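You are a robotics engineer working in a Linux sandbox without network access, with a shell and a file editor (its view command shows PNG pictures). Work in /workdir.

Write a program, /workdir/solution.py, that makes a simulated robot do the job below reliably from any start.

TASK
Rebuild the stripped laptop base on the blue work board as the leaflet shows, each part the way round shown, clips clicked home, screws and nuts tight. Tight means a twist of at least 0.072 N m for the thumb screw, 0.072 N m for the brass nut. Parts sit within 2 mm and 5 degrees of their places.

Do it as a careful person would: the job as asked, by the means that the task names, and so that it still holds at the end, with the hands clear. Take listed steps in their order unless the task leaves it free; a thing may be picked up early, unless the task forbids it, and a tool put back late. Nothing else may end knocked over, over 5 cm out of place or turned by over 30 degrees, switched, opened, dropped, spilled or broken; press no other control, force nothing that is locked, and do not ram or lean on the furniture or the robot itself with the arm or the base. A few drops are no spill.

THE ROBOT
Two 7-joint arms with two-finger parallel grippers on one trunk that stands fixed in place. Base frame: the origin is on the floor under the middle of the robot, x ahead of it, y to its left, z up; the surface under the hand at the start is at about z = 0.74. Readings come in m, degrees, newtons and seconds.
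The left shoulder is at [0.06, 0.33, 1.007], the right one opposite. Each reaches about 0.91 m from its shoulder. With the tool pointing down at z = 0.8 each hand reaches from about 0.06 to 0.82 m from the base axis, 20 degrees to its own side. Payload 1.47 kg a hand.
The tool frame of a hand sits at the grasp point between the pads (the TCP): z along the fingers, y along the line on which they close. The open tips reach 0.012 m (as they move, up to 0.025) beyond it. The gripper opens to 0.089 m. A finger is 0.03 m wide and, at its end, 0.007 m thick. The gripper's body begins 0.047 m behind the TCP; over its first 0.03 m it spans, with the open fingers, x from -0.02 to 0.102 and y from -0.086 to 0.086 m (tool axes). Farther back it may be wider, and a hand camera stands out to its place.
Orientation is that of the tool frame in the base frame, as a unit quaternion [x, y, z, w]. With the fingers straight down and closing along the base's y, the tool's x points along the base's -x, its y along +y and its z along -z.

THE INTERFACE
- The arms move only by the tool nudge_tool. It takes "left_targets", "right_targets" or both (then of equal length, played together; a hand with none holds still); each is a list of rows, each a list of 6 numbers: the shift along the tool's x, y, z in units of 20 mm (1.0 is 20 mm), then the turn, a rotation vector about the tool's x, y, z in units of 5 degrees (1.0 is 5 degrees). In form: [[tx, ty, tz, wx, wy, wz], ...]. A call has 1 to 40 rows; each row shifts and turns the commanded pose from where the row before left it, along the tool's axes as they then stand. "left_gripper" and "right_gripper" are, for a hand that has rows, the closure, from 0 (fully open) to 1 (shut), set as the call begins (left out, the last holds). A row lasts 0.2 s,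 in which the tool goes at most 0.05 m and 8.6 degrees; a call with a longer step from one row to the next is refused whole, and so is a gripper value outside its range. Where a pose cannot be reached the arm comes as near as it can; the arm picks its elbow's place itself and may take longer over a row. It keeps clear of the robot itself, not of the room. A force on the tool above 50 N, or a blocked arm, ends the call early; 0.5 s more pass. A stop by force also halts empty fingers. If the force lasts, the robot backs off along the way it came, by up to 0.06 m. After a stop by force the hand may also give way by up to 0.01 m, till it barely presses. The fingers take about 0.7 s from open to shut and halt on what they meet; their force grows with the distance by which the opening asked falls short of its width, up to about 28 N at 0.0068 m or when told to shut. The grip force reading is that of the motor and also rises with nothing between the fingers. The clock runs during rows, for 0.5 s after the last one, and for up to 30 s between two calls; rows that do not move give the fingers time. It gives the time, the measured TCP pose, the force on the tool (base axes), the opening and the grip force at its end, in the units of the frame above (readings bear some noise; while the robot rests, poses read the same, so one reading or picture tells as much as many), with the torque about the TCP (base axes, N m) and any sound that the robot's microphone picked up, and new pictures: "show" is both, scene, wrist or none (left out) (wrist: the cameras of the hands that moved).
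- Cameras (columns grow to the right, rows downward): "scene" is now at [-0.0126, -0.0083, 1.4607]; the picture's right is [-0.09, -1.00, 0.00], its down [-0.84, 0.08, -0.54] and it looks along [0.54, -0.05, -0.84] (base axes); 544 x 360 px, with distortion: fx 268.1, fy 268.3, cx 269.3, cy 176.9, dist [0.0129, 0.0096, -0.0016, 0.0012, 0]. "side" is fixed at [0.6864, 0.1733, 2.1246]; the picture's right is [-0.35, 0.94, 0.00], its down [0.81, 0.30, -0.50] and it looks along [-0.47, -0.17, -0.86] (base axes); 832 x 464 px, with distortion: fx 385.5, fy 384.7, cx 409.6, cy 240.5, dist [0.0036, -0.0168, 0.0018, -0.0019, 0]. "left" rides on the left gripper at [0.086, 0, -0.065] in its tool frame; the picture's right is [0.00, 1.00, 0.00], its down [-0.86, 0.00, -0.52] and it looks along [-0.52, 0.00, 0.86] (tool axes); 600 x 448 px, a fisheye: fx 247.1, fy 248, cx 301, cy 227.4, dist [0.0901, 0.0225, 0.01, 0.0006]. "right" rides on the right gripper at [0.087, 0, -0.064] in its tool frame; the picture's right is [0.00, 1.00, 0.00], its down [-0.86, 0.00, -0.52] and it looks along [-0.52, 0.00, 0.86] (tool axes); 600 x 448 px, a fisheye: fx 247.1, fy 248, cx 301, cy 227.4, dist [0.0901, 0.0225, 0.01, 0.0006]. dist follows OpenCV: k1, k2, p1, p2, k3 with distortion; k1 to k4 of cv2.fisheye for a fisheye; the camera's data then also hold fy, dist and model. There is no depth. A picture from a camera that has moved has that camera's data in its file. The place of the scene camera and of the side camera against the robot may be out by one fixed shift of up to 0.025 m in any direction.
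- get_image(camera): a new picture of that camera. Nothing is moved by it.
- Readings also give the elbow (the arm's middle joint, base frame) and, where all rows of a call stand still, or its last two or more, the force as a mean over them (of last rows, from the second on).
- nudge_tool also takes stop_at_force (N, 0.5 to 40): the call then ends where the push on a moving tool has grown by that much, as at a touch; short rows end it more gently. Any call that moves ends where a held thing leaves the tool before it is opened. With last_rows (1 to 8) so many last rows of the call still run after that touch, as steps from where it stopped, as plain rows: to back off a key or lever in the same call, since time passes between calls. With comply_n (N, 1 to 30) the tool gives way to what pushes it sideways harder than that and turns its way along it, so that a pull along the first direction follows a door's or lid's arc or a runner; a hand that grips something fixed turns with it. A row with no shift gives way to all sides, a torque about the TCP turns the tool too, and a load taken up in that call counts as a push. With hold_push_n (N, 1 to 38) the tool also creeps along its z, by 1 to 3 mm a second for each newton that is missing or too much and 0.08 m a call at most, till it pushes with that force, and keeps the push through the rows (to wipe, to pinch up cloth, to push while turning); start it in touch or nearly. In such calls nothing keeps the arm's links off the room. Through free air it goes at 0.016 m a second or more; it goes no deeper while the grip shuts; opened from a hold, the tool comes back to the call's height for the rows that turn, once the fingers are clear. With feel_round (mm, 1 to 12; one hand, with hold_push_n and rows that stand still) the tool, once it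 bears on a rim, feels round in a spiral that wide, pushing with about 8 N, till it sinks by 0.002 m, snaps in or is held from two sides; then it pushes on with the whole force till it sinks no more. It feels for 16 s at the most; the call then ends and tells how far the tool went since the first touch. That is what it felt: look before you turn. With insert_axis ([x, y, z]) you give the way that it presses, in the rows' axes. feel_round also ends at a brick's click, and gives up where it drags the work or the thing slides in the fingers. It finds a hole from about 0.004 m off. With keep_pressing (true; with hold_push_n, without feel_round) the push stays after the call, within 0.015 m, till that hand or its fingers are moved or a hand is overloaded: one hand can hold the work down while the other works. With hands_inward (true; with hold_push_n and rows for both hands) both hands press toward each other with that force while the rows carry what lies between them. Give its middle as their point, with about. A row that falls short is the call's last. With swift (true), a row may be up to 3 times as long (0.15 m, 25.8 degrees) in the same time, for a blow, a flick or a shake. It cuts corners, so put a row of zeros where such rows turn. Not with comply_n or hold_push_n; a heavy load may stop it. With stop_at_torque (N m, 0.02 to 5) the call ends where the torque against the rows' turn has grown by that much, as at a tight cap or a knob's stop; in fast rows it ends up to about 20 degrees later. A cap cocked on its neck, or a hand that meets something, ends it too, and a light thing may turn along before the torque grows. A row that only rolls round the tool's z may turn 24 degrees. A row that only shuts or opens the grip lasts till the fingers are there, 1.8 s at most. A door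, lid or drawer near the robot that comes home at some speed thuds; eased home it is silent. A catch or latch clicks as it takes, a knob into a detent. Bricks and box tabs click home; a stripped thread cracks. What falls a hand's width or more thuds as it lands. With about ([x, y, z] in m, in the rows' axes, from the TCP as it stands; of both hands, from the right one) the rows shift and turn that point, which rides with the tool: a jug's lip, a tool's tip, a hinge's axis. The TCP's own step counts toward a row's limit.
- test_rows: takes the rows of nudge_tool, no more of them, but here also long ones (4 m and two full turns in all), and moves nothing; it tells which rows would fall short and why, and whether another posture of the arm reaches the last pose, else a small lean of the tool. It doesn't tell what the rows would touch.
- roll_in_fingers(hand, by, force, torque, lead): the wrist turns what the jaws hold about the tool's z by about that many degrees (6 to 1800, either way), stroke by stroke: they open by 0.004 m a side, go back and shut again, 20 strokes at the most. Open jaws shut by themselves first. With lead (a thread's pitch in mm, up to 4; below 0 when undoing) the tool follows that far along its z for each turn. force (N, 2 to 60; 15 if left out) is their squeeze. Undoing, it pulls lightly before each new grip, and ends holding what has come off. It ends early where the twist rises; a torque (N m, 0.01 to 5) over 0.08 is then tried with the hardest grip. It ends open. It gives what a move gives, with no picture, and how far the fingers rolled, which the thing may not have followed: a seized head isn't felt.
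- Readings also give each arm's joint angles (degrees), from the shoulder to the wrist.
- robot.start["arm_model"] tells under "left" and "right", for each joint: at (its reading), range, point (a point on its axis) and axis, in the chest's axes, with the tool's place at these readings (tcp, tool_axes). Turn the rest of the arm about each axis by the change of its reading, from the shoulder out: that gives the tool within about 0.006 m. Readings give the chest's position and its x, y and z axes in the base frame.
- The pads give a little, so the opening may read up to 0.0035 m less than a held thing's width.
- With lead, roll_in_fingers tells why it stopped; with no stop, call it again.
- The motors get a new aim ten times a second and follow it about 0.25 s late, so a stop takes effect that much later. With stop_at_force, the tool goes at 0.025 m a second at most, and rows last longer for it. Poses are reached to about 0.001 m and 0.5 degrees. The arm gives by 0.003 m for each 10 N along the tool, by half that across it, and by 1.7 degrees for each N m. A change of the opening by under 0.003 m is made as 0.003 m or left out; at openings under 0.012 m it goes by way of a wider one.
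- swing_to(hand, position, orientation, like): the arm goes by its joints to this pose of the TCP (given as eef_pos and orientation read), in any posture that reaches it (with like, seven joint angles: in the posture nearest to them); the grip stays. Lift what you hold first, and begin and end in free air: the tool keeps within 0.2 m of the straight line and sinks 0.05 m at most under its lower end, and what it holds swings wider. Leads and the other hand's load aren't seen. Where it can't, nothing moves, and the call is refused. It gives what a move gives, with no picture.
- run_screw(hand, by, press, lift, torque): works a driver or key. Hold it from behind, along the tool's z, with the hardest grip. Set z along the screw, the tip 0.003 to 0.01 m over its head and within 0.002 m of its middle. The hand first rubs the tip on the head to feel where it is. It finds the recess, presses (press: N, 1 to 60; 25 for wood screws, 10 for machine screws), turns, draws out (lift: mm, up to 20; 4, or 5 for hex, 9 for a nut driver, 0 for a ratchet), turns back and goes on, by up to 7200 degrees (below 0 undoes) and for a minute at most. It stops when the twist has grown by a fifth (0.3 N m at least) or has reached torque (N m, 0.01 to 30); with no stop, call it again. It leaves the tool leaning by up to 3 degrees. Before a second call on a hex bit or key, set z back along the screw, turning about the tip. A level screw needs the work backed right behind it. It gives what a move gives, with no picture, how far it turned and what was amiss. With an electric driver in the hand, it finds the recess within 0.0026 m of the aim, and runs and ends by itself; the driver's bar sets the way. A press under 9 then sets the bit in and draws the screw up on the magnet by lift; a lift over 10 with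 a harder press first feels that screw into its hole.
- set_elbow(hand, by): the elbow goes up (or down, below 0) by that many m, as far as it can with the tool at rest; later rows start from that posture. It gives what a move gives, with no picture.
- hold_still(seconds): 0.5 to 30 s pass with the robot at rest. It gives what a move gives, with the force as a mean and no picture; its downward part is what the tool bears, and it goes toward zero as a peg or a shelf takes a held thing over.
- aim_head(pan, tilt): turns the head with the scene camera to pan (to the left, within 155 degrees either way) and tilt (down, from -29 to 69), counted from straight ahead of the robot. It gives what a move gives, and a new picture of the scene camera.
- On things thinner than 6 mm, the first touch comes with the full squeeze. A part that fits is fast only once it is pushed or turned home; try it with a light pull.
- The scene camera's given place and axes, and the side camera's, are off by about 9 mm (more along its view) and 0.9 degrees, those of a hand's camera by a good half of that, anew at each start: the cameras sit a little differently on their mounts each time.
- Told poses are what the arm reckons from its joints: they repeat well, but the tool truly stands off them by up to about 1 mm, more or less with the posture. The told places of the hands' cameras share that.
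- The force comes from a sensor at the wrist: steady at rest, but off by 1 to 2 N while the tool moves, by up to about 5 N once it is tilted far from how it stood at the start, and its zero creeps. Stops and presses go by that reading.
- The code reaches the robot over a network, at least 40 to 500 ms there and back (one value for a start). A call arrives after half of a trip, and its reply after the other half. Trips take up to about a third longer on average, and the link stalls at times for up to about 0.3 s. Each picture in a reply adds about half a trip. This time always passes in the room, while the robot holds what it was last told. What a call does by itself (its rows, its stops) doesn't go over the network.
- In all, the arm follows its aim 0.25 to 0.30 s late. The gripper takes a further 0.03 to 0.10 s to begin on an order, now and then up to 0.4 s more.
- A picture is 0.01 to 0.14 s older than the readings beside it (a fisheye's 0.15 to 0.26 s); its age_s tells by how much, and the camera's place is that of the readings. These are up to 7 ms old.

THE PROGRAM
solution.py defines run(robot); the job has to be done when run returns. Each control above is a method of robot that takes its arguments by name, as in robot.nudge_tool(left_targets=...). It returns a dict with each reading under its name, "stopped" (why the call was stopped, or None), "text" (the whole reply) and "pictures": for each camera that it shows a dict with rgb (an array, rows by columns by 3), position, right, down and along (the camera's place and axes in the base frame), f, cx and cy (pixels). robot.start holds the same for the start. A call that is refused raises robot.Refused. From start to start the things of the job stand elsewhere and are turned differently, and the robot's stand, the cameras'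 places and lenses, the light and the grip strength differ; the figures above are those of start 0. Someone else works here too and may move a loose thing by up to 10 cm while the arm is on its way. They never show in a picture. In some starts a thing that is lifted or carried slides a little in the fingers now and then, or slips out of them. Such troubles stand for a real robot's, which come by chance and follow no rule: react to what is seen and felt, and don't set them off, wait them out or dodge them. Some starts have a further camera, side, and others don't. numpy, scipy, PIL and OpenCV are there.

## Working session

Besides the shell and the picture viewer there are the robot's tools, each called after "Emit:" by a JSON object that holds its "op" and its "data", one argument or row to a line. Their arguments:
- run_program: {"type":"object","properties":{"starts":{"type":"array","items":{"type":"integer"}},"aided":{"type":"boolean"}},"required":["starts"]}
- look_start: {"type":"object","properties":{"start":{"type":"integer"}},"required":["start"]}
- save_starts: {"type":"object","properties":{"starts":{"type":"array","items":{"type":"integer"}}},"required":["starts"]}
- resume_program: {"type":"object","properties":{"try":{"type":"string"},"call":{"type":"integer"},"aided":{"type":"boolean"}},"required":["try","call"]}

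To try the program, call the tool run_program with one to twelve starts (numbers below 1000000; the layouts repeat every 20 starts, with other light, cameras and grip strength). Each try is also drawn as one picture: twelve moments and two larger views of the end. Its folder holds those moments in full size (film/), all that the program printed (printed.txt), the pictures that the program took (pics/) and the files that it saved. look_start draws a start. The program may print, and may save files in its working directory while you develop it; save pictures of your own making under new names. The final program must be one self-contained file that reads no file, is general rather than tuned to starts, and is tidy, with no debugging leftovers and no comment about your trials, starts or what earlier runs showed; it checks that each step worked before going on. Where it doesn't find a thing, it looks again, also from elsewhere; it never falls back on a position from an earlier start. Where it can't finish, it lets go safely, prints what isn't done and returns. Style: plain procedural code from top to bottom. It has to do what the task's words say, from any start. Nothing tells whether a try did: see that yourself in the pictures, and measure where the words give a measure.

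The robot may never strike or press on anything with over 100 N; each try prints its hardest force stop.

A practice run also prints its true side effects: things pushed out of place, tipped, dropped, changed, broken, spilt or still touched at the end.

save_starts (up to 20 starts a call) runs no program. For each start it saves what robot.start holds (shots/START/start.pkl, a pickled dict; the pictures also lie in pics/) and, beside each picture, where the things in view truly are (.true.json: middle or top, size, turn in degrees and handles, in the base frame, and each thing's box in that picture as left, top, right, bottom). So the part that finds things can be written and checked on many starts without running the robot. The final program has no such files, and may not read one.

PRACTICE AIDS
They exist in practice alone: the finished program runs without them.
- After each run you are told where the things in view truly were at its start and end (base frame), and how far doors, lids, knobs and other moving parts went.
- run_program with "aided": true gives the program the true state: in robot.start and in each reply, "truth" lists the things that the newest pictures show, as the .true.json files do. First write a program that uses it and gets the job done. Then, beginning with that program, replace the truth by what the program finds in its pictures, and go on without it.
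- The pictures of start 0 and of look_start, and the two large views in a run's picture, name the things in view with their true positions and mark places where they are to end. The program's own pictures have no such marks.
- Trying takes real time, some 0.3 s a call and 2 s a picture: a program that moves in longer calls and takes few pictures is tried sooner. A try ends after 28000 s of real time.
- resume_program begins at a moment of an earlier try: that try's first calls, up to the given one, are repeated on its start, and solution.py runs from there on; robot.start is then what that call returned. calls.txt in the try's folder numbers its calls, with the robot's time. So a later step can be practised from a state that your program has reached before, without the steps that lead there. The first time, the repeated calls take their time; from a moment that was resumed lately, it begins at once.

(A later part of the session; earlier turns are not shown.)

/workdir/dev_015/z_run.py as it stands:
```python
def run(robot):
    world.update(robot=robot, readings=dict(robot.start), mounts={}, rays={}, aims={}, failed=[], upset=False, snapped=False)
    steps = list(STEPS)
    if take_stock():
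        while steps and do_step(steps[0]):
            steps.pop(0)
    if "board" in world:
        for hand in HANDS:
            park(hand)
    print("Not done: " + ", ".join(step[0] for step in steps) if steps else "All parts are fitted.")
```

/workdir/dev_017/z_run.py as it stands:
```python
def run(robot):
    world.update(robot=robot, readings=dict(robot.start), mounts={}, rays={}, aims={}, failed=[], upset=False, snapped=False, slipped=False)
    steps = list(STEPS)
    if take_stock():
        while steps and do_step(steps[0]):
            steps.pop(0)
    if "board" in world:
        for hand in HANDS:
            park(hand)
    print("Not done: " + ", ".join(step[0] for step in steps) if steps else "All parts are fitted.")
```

Emit:
{"op": "run_program", "data": {
  "starts": [300,302,304,306,307,308,309,311,312,315,318,319]
}}

```text
start 300: the program ran to its end; ended at 2271 s after 925 calls; force stops 0; side effects: none; picture: runs/028_start300/film.png
truly, at the start (base frame, m): laptop speaker middle [0.382, 0.252, 0.754], turned -95.0 degrees; laptop speaker middle [0.452, 0.357, 0.754], turned -94.0 degrees; red port card middle [0.425, 0.125, 0.76], turned -90.0 degrees; orange switch card middle [0.418, 0.265, 0.76], turned -90.0 degrees; laptop mainboard middle [0.558, -0.37, 0.77], turned -90.0 degrees; socket processor middle [0.335, -0.152, 0.757], turned -90.0 degrees; laptop heat sink middle [0.41, -0.315, 0.761], turned -90.0 degrees; laptop fan middle [0.351, -0.508, 0.753], turned 88.0 degrees; power jack middle [0.312, 0.243, 0.754], turned -163.0 degrees; small drive middle [0.51, 0.135, 0.752], turned -90.0 degrees; thumb screw middle [0.487, 0.357, 0.754], turned 87.0 degrees; thumb screw middle [0.281, 0.273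, 0.746], turned -34.0 degrees; brass nut middle [0.485, -0.466, 0.753], turned -30.0 degrees; brass nut middle [0.314, -0.292, 0.753], turned -47.0 degrees; laptop memory middle [0.335, 0.038, 0.758], turned -90.0 degrees; laptop memory middle [0.335, -0.064, 0.758], turned -90.0 degrees
truly, at the end (base frame, m): laptop speaker middle [0.401, 0.02, 0.757], turned -90.0 degrees; laptop speaker middle [0.401, -0.18, 0.757], turned -90.0 degrees; red port card middle [0.466, 0.054, 0.76], turned -90.0 degrees; orange switch card middle [0.526, 0.005, 0.76], turned -90.0 degrees; laptop mainboard middle [0.472, -0.138, 0.766], turned -90.0 degrees; socket processor middle [0.483, -0.173, 0.764], turned -90.0 degrees; laptop heat sink middle [0.524, -0.181, 0.763], turned -90.0 degrees; laptop fan middle [0.553, -0.184, 0.756], turned -90.0 degrees; power jack middle [0.527, 0.059, 0.758], turned -89.0 degrees; small drive middle [0.469, 0.0, 0.757], turned -90.0 degrees; thumb screw middle [0.519, -0.146, 0.762], turned 165.0 degrees; thumb screw middle [0.427, -0.058, 0.762], turned 63.0 degrees; brass nut middle [0.482, -0.2, 0.774], turned -47.0 degrees; laptop memory middle [0.444, -0.1, 0.764], turned -90.0 degrees; laptop memory middle [0.496, -0.1, 0.764], turned -90.0 degrees; radio card middle [0.438, -0.164, 0.764], turned -91.0 degrees
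All parts are fitted.

start 302: the program ran to its end; ended at 1772 s after 755 calls; force stops 0; side effects: none; picture: runs/028_start302/film.png
truly, at the start (base frame, m): laptop speaker middle [0.632, 0.429, 0.748], turned -1.0 degrees; laptop speaker middle [0.412, 0.364, 0.754], turned 158.0 degrees; red port card middle [0.525, 0.175, 0.76], turned -90.0 degrees; orange switch card middle [0.518, 0.315, 0.76], turned -90.0 degrees; laptop mainboard middle [0.658, -0.32, 0.77], turned -90.0 degrees; socket processor middle [0.435, -0.102, 0.757], turned -90.0 degrees; laptop heat sink middle [0.51, -0.265, 0.761], turned -90.0 degrees; laptop fan middle [0.42, -0.397, 0.753], turned -52.0 degrees; power jack middle [0.423, 0.209, 0.754], turned -61.0 degrees; small drive middle [0.61, 0.185, 0.752], turned -90.0 degrees; thumb screw middle [0.575, 0.375, 0.754], turned -13.0 degrees; thumb screw middle [0.532, 0.358, 0.754], turned 153.0 degrees; brass nut middle [0.468, -0.459, 0.753], turned 0.0 degrees; brass nut middle [0.413, -0.204, 0.753], turned -87.0 degrees; laptop memory middle [0.435, 0.088, 0.758], turned -90.0 degrees; laptop memory middle [0.435, -0.014, 0.758], turned -90.0 degrees
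truly, at the end (base frame, m): laptop speaker middle [0.5, -0.13, 0.757], turned -90.0 degrees; laptop speaker middle [0.5, 0.07, 0.757], turned 90.0 degrees; red port card middle [0.565, 0.103, 0.76], turned -90.0 degrees; orange switch card middle [0.625, 0.054, 0.76], turned -90.0 degrees; laptop mainboard middle [0.572, -0.089, 0.766], turned -90.0 degrees; socket processor middle [0.581, -0.123, 0.764], turned -90.0 degrees; laptop heat sink middle [0.623, -0.133, 0.763], turned -90.0 degrees; laptop fan middle [0.652, -0.134, 0.756], turned -91.0 degrees; power jack middle [0.626, 0.108, 0.758], turned -90.0 degrees; small drive middle [0.568, 0.05, 0.757], turned -90.0 degrees; thumb screw middle [0.618, -0.096, 0.762], turned 129.0 degrees; thumb screw middle [0.526, -0.008, 0.762], turned -165.0 degrees; brass nut middle [0.582, -0.151, 0.774], turned -9.0 degrees; brass nut middle [0.582, -0.095, 0.774], turned -123.0 degrees; laptop memory middle [0.544, -0.051, 0.764], turned -90.0 degrees; laptop memory middle [0.596, -0.051, 0.764], turned -90.0 degrees
All parts are fitted.

start 304: the program ran to its end; ended at 2012 s after 845 calls; force stops 0; side effects: none; picture: runs/028_start304/film.png
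truly, at the start (base frame, m): laptop speaker middle [0.254, 0.327, 0.754], turned 42.0 degrees; laptop speaker middle [0.266, 0.414, 0.754], turned -129.0 degrees; red port card middle [0.375, 0.275, 0.76], turned -90.0 degrees; orange switch card middle [0.368, 0.415, 0.76], turned -90.0 degrees; laptop mainboard middle [0.508, -0.22, 0.77], turned -90.0 degrees; socket processor middle [0.285, -0.002, 0.757], turned -90.0 degrees; laptop heat sink middle [0.334, -0.176, 0.761], turned -82.0 degrees; laptop fan middle [0.306, -0.351, 0.753], turned 27.0 degrees; power jack middle [0.223, 0.189, 0.748], turned -170.0 degrees; small drive middle [0.46, 0.285, 0.752], turned -90.0 degrees; thumb screw middle [0.408, 0.479, 0.754], turned -18.0 degrees; thumb screw middle [0.338, 0.359, 0.754], turned -57.0 degrees; brass nut middle [0.434, -0.359, 0.753], turned 80.0 degrees; brass nut middle [0.25, -0.07, 0.753], turned 111.0 degrees; laptop memory middle [0.285, 0.188, 0.758], turned -90.0 degrees; laptop memory middle [0.285, 0.086, 0.758], turned -90.0 degrees
truly, at the end (base frame, m): laptop speaker middle [0.35, 0.17, 0.757], turned 90.0 degrees; laptop speaker middle [0.35, -0.03, 0.757], turned 90.0 degrees; red port card middle [0.415, 0.205, 0.76], turned -88.0 degrees; orange switch card middle [0.475, 0.155, 0.76], turned -90.0 degrees; laptop mainboard middle [0.422, 0.012, 0.766], turned -90.0 degrees; socket processor middle [0.432, -0.023, 0.764], turned -90.0 degrees; laptop heat sink middle [0.474, -0.032, 0.763], turned -90.0 degrees; laptop fan middle [0.503, -0.034, 0.756], turned -90.0 degrees; small drive middle [0.418, 0.15, 0.757], turned -90.0 degrees; thumb screw middle [0.468, 0.004, 0.762], turned -138.0 degrees; thumb screw middle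 [0.376, 0.092, 0.762], turned -147.0 degrees; brass nut middle [0.432, 0.006, 0.774], turned 77.0 degrees; laptop memory middle [0.394, 0.05, 0.764], turned -90.0 degrees; laptop memory middle [0.446, 0.05, 0.764], turned -90.0 degrees; radio card middle [0.388, -0.014, 0.764], turned -90.0 degrees; clock cell middle [0.39, -0.047, 0.763], turned -141.0 degrees
All parts are fitted.

start 306: the program ran to its end; ended at 1662 s after 797 calls; force stops 0; side effects: none; picture: runs/028_start306/film.png
truly, at the start (base frame, m): laptop speaker middle [0.511, 0.496, 0.754], turned 77.0 degrees; laptop speaker middle [0.455, 0.442, 0.754], turned -80.0 degrees; red port card middle [0.425, 0.325, 0.76], turned -90.0 degrees; orange switch card middle [0.418, 0.465, 0.76], turned -90.0 degrees; laptop mainboard middle [0.558, -0.17, 0.77], turned -90.0 degrees; socket processor middle [0.335, 0.048, 0.757], turned -90.0 degrees; laptop heat sink middle [0.41, -0.115, 0.761], turned -90.0 degrees; laptop fan middle [0.313, -0.295, 0.753], turned 163.0 degrees; power jack middle [0.293, 0.339, 0.754], turned 12.0 degrees; small drive middle [0.51, 0.335, 0.752], turned -90.0 degrees; thumb screw middle [0.361, 0.549, 0.754], turned -54.0 degrees; thumb screw middle [0.404, 0.504, 0.754], turned -19.0 degrees; brass nut middle [0.279, -0.043, 0.745], turned -85.0 degrees; brass nut middle [0.364, -0.206, 0.753], turned 135.0 degrees; laptop memory middle [0.335, 0.238, 0.758], turned -90.0 degrees; laptop memory middle [0.335, 0.136, 0.758], turned -90.0 degrees
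truly, at the end (base frame, m): laptop speaker middle [0.4, 0.02, 0.757], turned 90.0 degrees; laptop speaker middle [0.4, 0.22, 0.757], turned -90.0 degrees; red port card middle [0.464, 0.254, 0.76], turned -90.0 degrees; orange switch card middle [0.524, 0.205, 0.76], turned -90.0 degrees; laptop mainboard middle [0.472, 0.062, 0.766], turned -90.0 degrees; socket processor middle [0.482, 0.028, 0.764], turned -90.0 degrees; laptop heat sink middle [0.524, 0.019, 0.763], turned -90.0 degrees; laptop fan middle [0.552, 0.016, 0.756], turned -90.0 degrees; power jack middle [0.526, 0.259, 0.758], turned -90.0 degrees; small drive middle [0.468, 0.2, 0.757], turned -90.0 degrees; thumb screw middle [0.518, 0.054, 0.762], turned -115.0 degrees; thumb screw middle [0.426, 0.142, 0.762], turned -99.0 degrees; brass nut middle [0.482, 0.056, 0.774], turned 178.0 degrees; brass nut middle [0.482, 0.0, 0.774], turned 145.0 degrees; laptop memory middle [0.443, 0.1, 0.764], turned -90.0 degrees; laptop memory middle [0.495, 0.1, 0.764], turned -90.0 degrees
All parts are fitted.

start 307: the program ran to its end; ended at 1772 s after 800 calls; force stops 0; side effects: none; picture: runs/028_start307/film.png
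truly, at the start (base frame, m): laptop speaker middle [0.604, 0.44, 0.754], turned 31.0 degrees; laptop speaker middle [0.401, 0.326, 0.754], turned -76.0 degrees; red port card middle [0.525, 0.275, 0.76], turned -90.0 degrees; orange switch card middle [0.518, 0.415, 0.76], turned -90.0 degrees; laptop mainboard middle [0.658, -0.22, 0.77], turned -90.0 degrees; socket processor middle [0.435, -0.002, 0.757], turned -90.0 degrees; laptop heat sink middle [0.51, -0.165, 0.761], turned -90.0 degrees; laptop fan middle [0.406, -0.33, 0.753], turned -41.0 degrees; power jack middle [0.529, 0.533, 0.748], turned -17.0 degrees; small drive middle [0.61, 0.285, 0.752], turned -90.0 degrees; thumb screw middle [0.576, 0.49, 0.754], turned -63.0 degrees; thumb screw middle [0.44, 0.495, 0.754], turned 152.0 degrees; brass nut middle [0.524, -0.328, 0.753], turned -94.0 degrees; brass nut middle [0.401, -0.122, 0.753], turned 108.0 degrees; laptop memory middle [0.435, 0.188, 0.758], turned -90.0 degrees; laptop memory middle [0.435, 0.086, 0.758], turned -90.0 degrees
truly, at the end (base frame, m): laptop speaker middle [0.5, -0.03, 0.757], turned -90.0 degrees; laptop speaker middle [0.5, 0.17, 0.757], turned -90.0 degrees; red port card middle [0.565, 0.204, 0.76], turned -90.0 degrees; orange switch card middle [0.625, 0.155, 0.76], turned -90.0 degrees; laptop mainboard middle [0.572, 0.012, 0.766], turned -90.0 degrees; socket processor middle [0.582, -0.022, 0.764], turned -90.0 degrees; laptop heat sink middle [0.624, -0.031, 0.763], turned -90.0 degrees; laptop fan middle [0.653, -0.034, 0.756], turned -90.0 degrees; power jack middle [0.626, 0.209, 0.758], turned -90.0 degrees; small drive middle [0.568, 0.15, 0.757], turned -90.0 degrees; thumb screw middle [0.526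, 0.092, 0.762], turned 165.0 degrees; thumb screw middle [0.618, 0.004, 0.762], turned -173.0 degrees; brass nut middle [0.582, 0.006, 0.774], turned 29.0 degrees; laptop memory middle [0.544, 0.05, 0.764], turned -90.0 degrees; laptop memory middle [0.596, 0.05, 0.764], turned -90.0 degrees; radio card middle [0.538, -0.014, 0.764], turned -90.0 degrees
All parts are fitted.

start 308: the program ran to its end; ended at 1610 s after 728 calls; force stops 0; side effects: none; picture: runs/028_start308/film.png
truly, at the start (base frame, m): laptop speaker middle [0.57, 0.504, 0.754], turned 88.0 degrees; laptop speaker middle [0.33, 0.292, 0.752], turned 55.0 degrees; red port card middle [0.475, 0.275, 0.76], turned -90.0 degrees; orange switch card middle [0.468, 0.415, 0.76], turned -90.0 degrees; laptop mainboard middle [0.608, -0.22, 0.77], turned -90.0 degrees; socket processor middle [0.385, -0.002, 0.757], turned -90.0 degrees; laptop heat sink middle [0.344, -0.377, 0.75], turned 17.0 degrees; laptop fan middle [0.466, -0.258, 0.753], turned 14.0 degrees; power jack middle [0.33, 0.45, 0.746], turned -164.0 degrees; small drive middle [0.56, 0.285, 0.752], turned -90.0 degrees; thumb screw middle [0.425, 0.44, 0.754], turned 15.0 degrees; thumb screw middle [0.426, 0.242, 0.754], turned -86.0 degrees; brass nut middle [0.327, -0.153, 0.745], turned -114.0 degrees; brass nut middle [0.365, -0.121, 0.753], turned -65.0 degrees; laptop memory middle [0.385, 0.188, 0.758], turned -90.0 degrees; laptop memory middle [0.385, 0.086, 0.758], turned -90.0 degrees
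truly, at the end (base frame, m): laptop speaker middle [0.449, -0.031, 0.757], turned 90.0 degrees; laptop speaker middle [0.45, 0.169, 0.757], turned 90.0 degrees; red port card middle [0.515, 0.203, 0.76], turned -90.0 degrees; orange switch card middle [0.575, 0.155, 0.76], turned -90.0 degrees; laptop mainboard middle [0.521, 0.011, 0.766], turned -90.0 degrees; socket processor middle [0.531, -0.023, 0.764], turned -90.0 degrees; laptop heat sink middle [0.573, -0.032, 0.763], turned -89.0 degrees; laptop fan middle [0.602, -0.034, 0.756], turned -90.0 degrees; power jack middle [0.575, 0.208, 0.758], turned -90.0 degrees; small drive middle [0.517, 0.15, 0.757], turned -90.0 degrees; thumb screw middle [0.568, 0.004, 0.762], turned -164.0 degrees; thumb screw middle [0.476, 0.092, 0.762], turned 123.0 degrees; brass nut middle [0.531, -0.051, 0.774], turned 152.0 degrees; brass nut middle [0.531, 0.005, 0.774], turned -161.0 degrees; laptop memory middle [0.493, 0.049, 0.764], turned -90.0 degrees; laptop memory middle [0.545, 0.049, 0.764], turned -90.0 degrees
All parts are fitted.

start 309: the program ran to its end; ended at 1780 s after 835 calls; force stops 0; side effects: none; picture: runs/028_start309/film.png
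truly, at the start (base frame, m): laptop speaker middle [0.485, 0.415, 0.753], turned -15.0 degrees; laptop speaker middle [0.393, 0.208, 0.754], turned -172.0 degrees; red port card middle [0.475, 0.175, 0.76], turned -90.0 degrees; orange switch card middle [0.468, 0.315, 0.76], turned -90.0 degrees; laptop mainboard middle [0.608, -0.32, 0.77], turned -90.0 degrees; socket processor middle [0.385, -0.102, 0.757], turned -90.0 degrees; laptop heat sink middle [0.46, -0.265, 0.761], turned -90.0 degrees; laptop fan middle [0.471, -0.375, 0.753], turned -144.0 degrees; power jack middle [0.317, 0.339, 0.747], turned -60.0 degrees; small drive middle [0.56, 0.185, 0.752], turned -90.0 degrees; thumb screw middle [0.386, 0.324, 0.754], turned -84.0 degrees; thumb screw middle [0.371, 0.247, 0.754], turned 100.0 degrees; brass nut middle [0.404, -0.444, 0.753], turned -178.0 degrees; brass nut middle [0.328, -0.426, 0.746], turned -66.0 degrees; laptop memory middle [0.385, 0.088, 0.758], turned -90.0 degrees; laptop memory middle [0.385, -0.014, 0.758], turned -90.0 degrees
truly, at the end (base frame, m): laptop speaker middle [0.45, -0.131, 0.757], turned -90.0 degrees; laptop speaker middle [0.45, 0.069, 0.757], turned 90.0 degrees; red port card middle [0.515, 0.103, 0.76], turned -90.0 degrees; orange switch card middle [0.575, 0.054, 0.76], turned -90.0 degrees; laptop mainboard middle [0.521, -0.089, 0.766], turned -90.0 degrees; socket processor middle [0.531, -0.123, 0.764], turned -90.0 degrees; laptop heat sink middle [0.573, -0.133, 0.763], turned -89.0 degrees; laptop fan middle [0.602, -0.135, 0.756], turned -90.0 degrees; power jack middle [0.576, 0.108, 0.758], turned -90.0 degrees; small drive middle [0.518, 0.049, 0.757], turned -90.0 degrees; thumb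 screw middle [0.568, -0.097, 0.762], turned 128.0 degrees; thumb screw middle [0.476, -0.009, 0.762], turned 152.0 degrees; brass nut middle [0.531, -0.095, 0.774], turned -178.0 degrees; brass nut middle [0.531, -0.151, 0.774], turned -161.0 degrees; laptop memory middle [0.493, -0.051, 0.764], turned -90.0 degrees; laptop memory middle [0.545, -0.051, 0.764], turned -90.0 degrees
All parts are fitted.

start 311: the program ran to its end; ended at 1486 s after 696 calls; force stops 0; side effects: none; picture: runs/028_start311/film.png
truly, at the start (base frame, m): laptop speaker middle [0.364, 0.295, 0.754], turned -96.0 degrees; laptop speaker middle [0.313, 0.437, 0.754], turned 72.0 degrees; red port card middle [0.375, 0.225, 0.76], turned -90.0 degrees; orange switch card middle [0.368, 0.365, 0.76], turned -90.0 degrees; laptop mainboard middle [0.508, -0.27, 0.77], turned -90.0 degrees; socket processor middle [0.285, -0.052, 0.757], turned -90.0 degrees; laptop heat sink middle [0.33, -0.246, 0.753], turned -57.0 degrees; laptop fan middle [0.389, -0.384, 0.753], turned 75.0 degrees; power jack middle [0.262, 0.402, 0.754], turned 150.0 degrees; small drive middle [0.46, 0.235, 0.752], turned -90.0 degrees; thumb screw middle [0.257, 0.285, 0.754], turned -155.0 degrees; thumb screw middle [0.45, 0.454, 0.754], turned 42.0 degrees; brass nut middle [0.314, -0.416, 0.753], turned -13.0 degrees; brass nut middle [0.227, -0.415, 0.745], turned 17.0 degrees; laptop memory middle [0.285, 0.138, 0.758], turned -90.0 degrees; laptop memory middle [0.285, 0.036, 0.758], turned -90.0 degrees
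truly, at the end (base frame, m): laptop speaker middle [0.35, 0.119, 0.757], turned -90.0 degrees; laptop speaker middle [0.35, -0.081, 0.757], turned -90.0 degrees; red port card middle [0.414, 0.153, 0.76], turned -90.0 degrees; orange switch card middle [0.475, 0.104, 0.76], turned -90.0 degrees; laptop mainboard middle [0.421, -0.039, 0.766], turned -90.0 degrees; socket processor middle [0.431, -0.073, 0.764], turned -90.0 degrees; laptop heat sink middle [0.474, -0.083, 0.763], turned -89.0 degrees; laptop fan middle [0.502, -0.085, 0.756], turned -90.0 degrees; power jack middle [0.476, 0.158, 0.758], turned -90.0 degrees; small drive middle [0.418, 0.099, 0.757], turned -90.0 degrees; thumb screw middle [0.376, 0.041, 0.762], turned -178.0 degrees; thumb screw middle [0.468, -0.047, 0.762], turned 176.0 degrees; brass nut middle [0.431, -0.045, 0.774], turned -16.0 degrees; brass nut middle [0.431, -0.101, 0.774], turned -75.0 degrees; laptop memory middle [0.393, -0.001, 0.764], turned -90.0 degrees; laptop memory middle [0.445, -0.001, 0.764], turned -90.0 degrees
All parts are fitted.

start 312: the program ran to its end; ended at 1577 s after 730 calls; force stops 0; side effects: none; picture: runs/028_start312/film.png
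truly, at the start (base frame, m): laptop speaker middle [0.546, 0.492, 0.754], turned 19.0 degrees; laptop speaker middle [0.414, 0.502, 0.754], turned -7.0 degrees; red port card middle [0.475, 0.275, 0.76], turned -90.0 degrees; orange switch card middle [0.468, 0.415, 0.76], turned -90.0 degrees; laptop mainboard middle [0.608, -0.22, 0.77], turned -90.0 degrees; socket processor middle [0.385, -0.002, 0.757], turned -90.0 degrees; laptop heat sink middle [0.46, -0.165, 0.761], turned -90.0 degrees; laptop fan middle [0.335, -0.216, 0.752], turned -124.0 degrees; power jack middle [0.582, 0.434, 0.754], turned -27.0 degrees; small drive middle [0.56, 0.285, 0.752], turned -90.0 degrees; thumb screw middle [0.354, 0.435, 0.754], turned -84.0 degrees; thumb screw middle [0.358, 0.283, 0.754], turned 19.0 degrees; brass nut middle [0.321, 0.028, 0.745], turned -69.0 degrees; brass nut middle [0.46, -0.307, 0.753], turned 120.0 degrees; laptop memory middle [0.385, 0.188, 0.758], turned -90.0 degrees; laptop memory middle [0.385, 0.086, 0.758], turned -90.0 degrees
truly, at the end (base frame, m): laptop speaker middle [0.45, -0.03, 0.757], turned -90.0 degrees; laptop speaker middle [0.45, 0.17, 0.757], turned -90.0 degrees; red port card middle [0.515, 0.204, 0.76], turned -90.0 degrees; orange switch card middle [0.575, 0.155, 0.76], turned -90.0 degrees; laptop mainboard middle [0.522, 0.012, 0.766], turned -90.0 degrees; socket processor middle [0.532, -0.023, 0.764], turned -90.0 degrees; laptop heat sink middle [0.574, -0.031, 0.763], turned -89.0 degrees; laptop fan middle [0.602, -0.034, 0.756], turned -90.0 degrees; power jack middle [0.576, 0.209, 0.758], turned -90.0 degrees; small drive middle [0.518, 0.15, 0.757], turned -90.0 degrees; thumb screw middle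 [0.568, 0.004, 0.762], turned 180.0 degrees; thumb screw middle [0.476, 0.092, 0.762], turned -105.0 degrees; brass nut middle [0.532, 0.006, 0.774], turned -44.0 degrees; laptop memory middle [0.494, 0.049, 0.764], turned -90.0 degrees; laptop memory middle [0.546, 0.05, 0.764], turned -90.0 degrees; radio card middle [0.488, -0.015, 0.764], turned -90.0 degrees
All parts are fitted.

start 315: the program ran to its end; ended at 1646 s after 772 calls; force stops 0; side effects: none; picture: runs/028_start315/film.png
truly, at the start (base frame, m): laptop speaker middle [0.44, 0.387, 0.754], turned 1.0 degrees; laptop speaker middle [0.373, 0.289, 0.748], turned 87.0 degrees; red port card middle [0.525, 0.225, 0.76], turned -90.0 degrees; orange switch card middle [0.518, 0.365, 0.76], turned -90.0 degrees; laptop mainboard middle [0.658, -0.27, 0.77], turned -90.0 degrees; socket processor middle [0.435, -0.052, 0.757], turned -90.0 degrees; laptop heat sink middle [0.484, -0.215, 0.761], turned -67.0 degrees; laptop fan middle [0.517, -0.349, 0.753], turned -40.0 degrees; power jack middle [0.641, 0.421, 0.754], turned 61.0 degrees; small drive middle [0.609, 0.248, 0.752], turned -13.0 degrees; thumb screw middle [0.613, 0.453, 0.754], turned -128.0 degrees; thumb screw middle [0.45, 0.439, 0.754], turned 136.0 degrees; brass nut middle [0.413, -0.298, 0.753], turned 100.0 degrees; brass nut middle [0.482, -0.419, 0.753], turned 75.0 degrees; laptop memory middle [0.435, 0.138, 0.758], turned -90.0 degrees; laptop memory middle [0.435, 0.036, 0.758], turned -90.0 degrees
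truly, at the end (base frame, m): laptop speaker middle [0.5, 0.12, 0.757], turned -90.0 degrees; laptop speaker middle [0.5, -0.08, 0.757], turned -90.0 degrees; red port card middle [0.565, 0.154, 0.76], turned -90.0 degrees; orange switch card middle [0.625, 0.102, 0.76], turned -90.0 degrees; laptop mainboard middle [0.571, -0.038, 0.766], turned -90.0 degrees; socket processor middle [0.581, -0.073, 0.764], turned -90.0 degrees; laptop heat sink middle [0.623, -0.082, 0.763], turned -89.0 degrees; laptop fan middle [0.652, -0.084, 0.756], turned -90.0 degrees; power jack middle [0.626, 0.158, 0.758], turned -90.0 degrees; small drive middle [0.567, 0.1, 0.757], turned -90.0 degrees; thumb screw middle [0.617, -0.046, 0.762], turned -148.0 degrees; thumb screw middle [0.525, 0.042, 0.762], turned -129.0 degrees; brass nut middle [0.581, -0.044, 0.774], turned 80.0 degrees; brass nut middle [0.581, -0.1, 0.774], turned 39.0 degrees; laptop memory middle [0.543, 0.0, 0.764], turned -90.0 degrees; laptop memory middle [0.595, 0.0, 0.764], turned -90.0 degrees
All parts are fitted.

start 318: the program ran to its end; ended at 2036 s after 774 calls; force stops 0; side effects: none; picture: runs/028_start318/film.png
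truly, at the start (base frame, m): laptop speaker middle [0.306, 0.418, 0.754], turned -72.0 degrees; laptop speaker middle [0.463, 0.499, 0.754], turned -119.0 degrees; red port card middle [0.425, 0.325, 0.76], turned -90.0 degrees; orange switch card middle [0.418, 0.465, 0.76], turned -90.0 degrees; laptop mainboard middle [0.558, -0.17, 0.77], turned -90.0 degrees; socket processor middle [0.335, 0.048, 0.757], turned -90.0 degrees; laptop heat sink middle [0.354, -0.162, 0.753], turned 79.0 degrees; laptop fan middle [0.293, -0.33, 0.751], turned 5.0 degrees; power jack middle [0.275, 0.23, 0.747], turned -100.0 degrees; small drive middle [0.51, 0.335, 0.752], turned -90.0 degrees; thumb screw middle [0.376, 0.525, 0.754], turned -39.0 degrees; thumb screw middle [0.491, 0.411, 0.754], turned 8.0 degrees; brass nut middle [0.375, -0.246, 0.753], turned 51.0 degrees; brass nut middle [0.295, -0.24, 0.753], turned 118.0 degrees; laptop memory middle [0.335, 0.238, 0.758], turned -90.0 degrees; laptop memory middle [0.335, 0.136, 0.758], turned -90.0 degrees
truly, at the end (base frame, m): laptop speaker middle [0.4, 0.22, 0.757], turned -90.0 degrees; laptop speaker middle [0.4, 0.02, 0.757], turned 90.0 degrees; red port card middle [0.465, 0.254, 0.76], turned -90.0 degrees; orange switch card middle [0.525, 0.205, 0.76], turned -90.0 degrees; laptop mainboard middle [0.471, 0.061, 0.766], turned -90.0 degrees; socket processor middle [0.481, 0.027, 0.764], turned -90.0 degrees; laptop heat sink middle [0.523, 0.017, 0.763], turned -90.0 degrees; laptop fan middle [0.552, 0.016, 0.756], turned -90.0 degrees; power jack middle [0.526, 0.258, 0.758], turned -91.0 degrees; small drive middle [0.468, 0.2, 0.757], turned -90.0 degrees; thumb screw middle [0.518, 0.054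, 0.762], turned -143.0 degrees; thumb screw middle [0.426, 0.142, 0.762], turned -131.0 degrees; laptop memory middle [0.443, 0.099, 0.764], turned -90.0 degrees; laptop memory middle [0.495, 0.099, 0.764], turned -90.0 degrees; radio card middle [0.437, 0.035, 0.764], turned -90.0 degrees; clock cell middle [0.439, 0.002, 0.763], turned -58.0 degrees
All parts are fitted.

start 319: the program ran to its end; ended at 1754 s after 782 calls; force stops 1, the hardest at 50 N; side effects: none; picture: runs/028_start319/film.png
truly, at the start (base frame, m): laptop speaker middle [0.385, 0.238, 0.754], turned 100.0 degrees; laptop speaker middle [0.339, 0.368, 0.754], turned -97.0 degrees; red port card middle [0.425, 0.175, 0.76], turned -90.0 degrees; orange switch card middle [0.418, 0.315, 0.76], turned -90.0 degrees; laptop mainboard middle [0.558, -0.32, 0.77], turned -90.0 degrees; socket processor middle [0.335, -0.102, 0.757], turned -90.0 degrees; laptop heat sink middle [0.41, -0.265, 0.761], turned -90.0 degrees; laptop fan middle [0.32, -0.464, 0.753], turned 48.0 degrees; power jack middle [0.304, 0.333, 0.754], turned 104.0 degrees; small drive middle [0.51, 0.185, 0.752], turned -90.0 degrees; thumb screw middle [0.293, 0.035, 0.754], turned 53.0 degrees; thumb screw middle [0.464, 0.258, 0.754], turned -87.0 degrees; brass nut middle [0.276, -0.259, 0.745], turned 33.0 degrees; brass nut middle [0.323, -0.233, 0.753], turned -75.0 degrees; laptop memory middle [0.335, 0.088, 0.758], turned -90.0 degrees; laptop memory middle [0.335, -0.014, 0.758], turned -90.0 degrees
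truly, at the end (base frame, m): laptop speaker middle [0.4, 0.07, 0.757], turned 90.0 degrees; laptop speaker middle [0.4, -0.13, 0.757], turned -90.0 degrees; red port card middle [0.465, 0.104, 0.76], turned -90.0 degrees; orange switch card middle [0.525, 0.055, 0.76], turned -90.0 degrees; laptop mainboard middle [0.472, -0.088, 0.766], turned -90.0 degrees; socket processor middle [0.481, -0.122, 0.764], turned -90.0 degrees; laptop heat sink middle [0.524, -0.132, 0.763], turned -89.0 degrees; laptop fan middle [0.552, -0.134, 0.756], turned -90.0 degrees; power jack middle [0.526, 0.109, 0.758], turned -90.0 degrees; small drive middle [0.468, 0.05, 0.757], turned -90.0 degrees; thumb screw middle [0.426, -0.008, 0.762], turned -105.0 degrees; thumb screw middle [0.518, -0.096, 0.762], turned 127.0 degrees; brass nut middle [0.482, -0.15, 0.774], turned -47.0 degrees; laptop memory middle [0.444, -0.05, 0.764], turned -90.0 degrees; laptop memory middle [0.496, -0.05, 0.764], turned -90.0 degrees; radio card middle [0.438, -0.114, 0.764], turned -90.0 degrees
All parts are fitted.
```

```bash
cd /workdir/runs/028_start315; ls; ls pics | wc -l; ls pics | head -8; ls film; cat printed.txt
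```

```text
calls.txt
film
film.png
pics
printed.txt
solution.py
438
000_left.json
000_left.png
000_right.json
000_right.png
000_scene.json
000_scene.png
000_side.json
000_side.png
00_0s.png
01_42s.png
02_115s.png
03_191s.png
04_285s.png
05_401s.png
06_502s.png
07_705s.png
08_994s.png
09_1225s.png
10_1440s.png
11_1646s.png
All parts are fitted.
```

View /workdir/runs/028_start315/film.png

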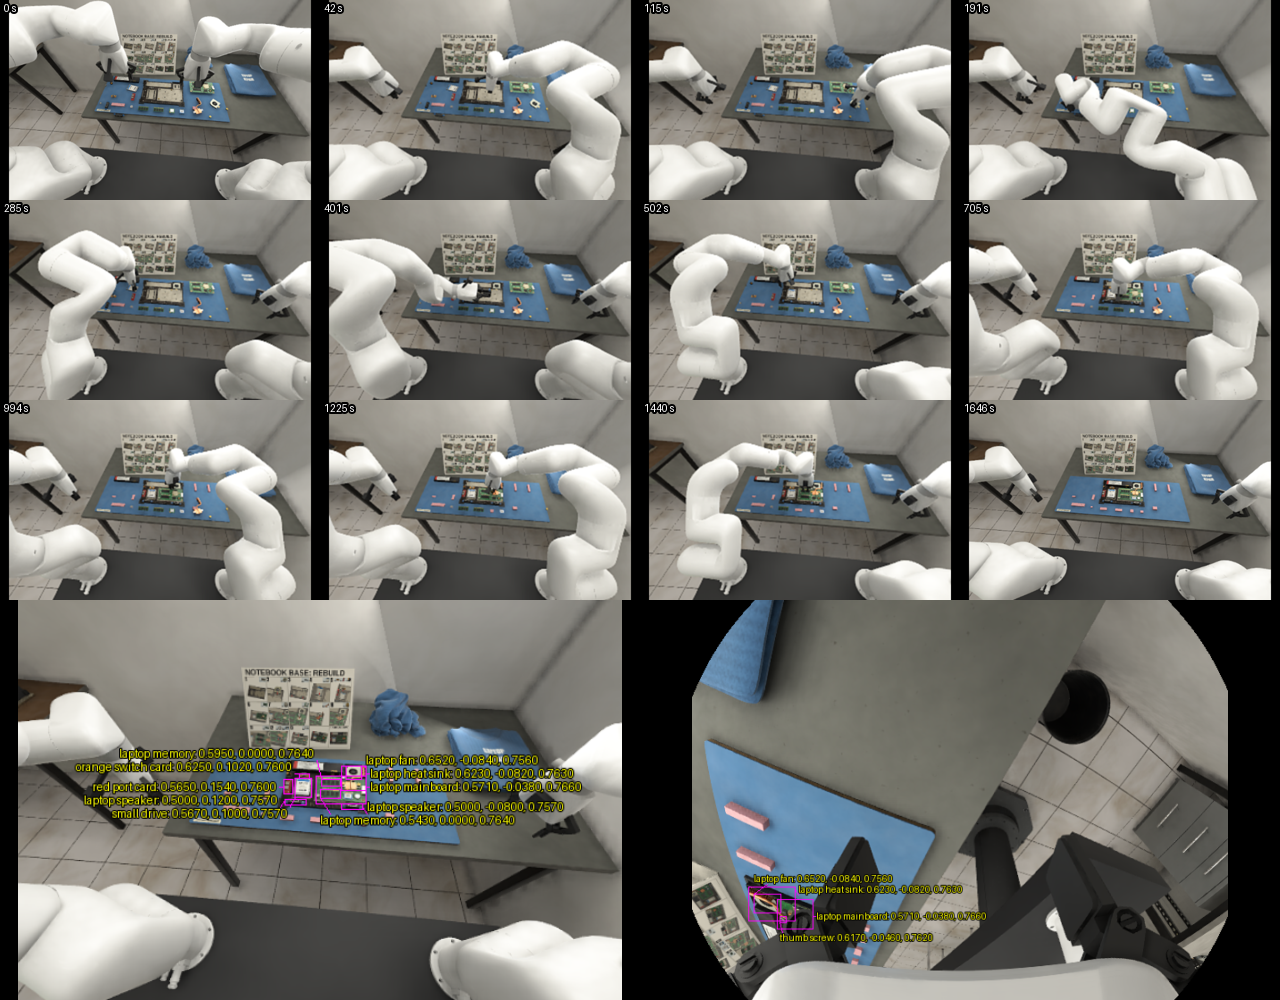

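```bash
cd /workdir; ls; ls runs | tail -14; cat runs/028_start315/printed.txt; wc -l runs/028_start315/calls.txt; ls runs/028_start315/pics | grep png | wc -l; sed -n 1,5p runs/028_start315/calls.txt | cut -c1-200
```

```text
dev
dev_015
dev_017
dev_018
dev_019
dev_028
pics
runs
shots
solution.py
start0
026_start252
027_start252
028_start300
028_start302
028_start304
028_start306
028_start307
028_start308
028_start309
028_start311
028_start312
028_start315
028_start318
028_start319
All parts are fitted.
772 runs/028_start315/calls.txt
219
1 3.2 s swing_to
2 5.8 s swing_to
3 8.8 s nudge_tool
4 8.9 s get_image
5 10.8 s nudge_tool
```

```bash
cd /workdir/dev; wc -l p*.py z_run.py; cat z_run.py; cmp final_solution.py ../solution.py && echo same
```

```text
    96 p1_geom.py
   230 p2_models.py
    38 p2b_colour.py
    31 p2c_tones.py
   152 p3_fit.py
   203 p4_robot.py
   476 p5_look.py
     0 p5b_fallen.py
    33 p6_calib.py
   303 p7_plan.py
   272 p8_about.py
   613 p9_handle.py
    18 z_run.py
  2465 total


# ---------------------------------------------------------------- the job

def run(robot):
    """Finds everything, fits the parts in order as long as each step works, and takes the hands away."""
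    world.update(robot=robot, readings=dict(robot.start), mounts={}, rays={}, aims={}, failed=[], unreached=[], doubts=[],
                 upset=False, snapped=False, slipped=set())
    steps = list(STEPS)
    if take_stock():
        while steps and do_step(steps[0]):
            steps.pop(0)
    if "board" in world:
        for hand in HANDS:
            park(hand)
    for step in world["doubts"]:
        print(f"A {step[0]} is in its seat, but could not be felt to be tight.")
    print("Not done: " + ", ".join(step[0] for step in steps) if steps else "All parts are fitted.")
same
```

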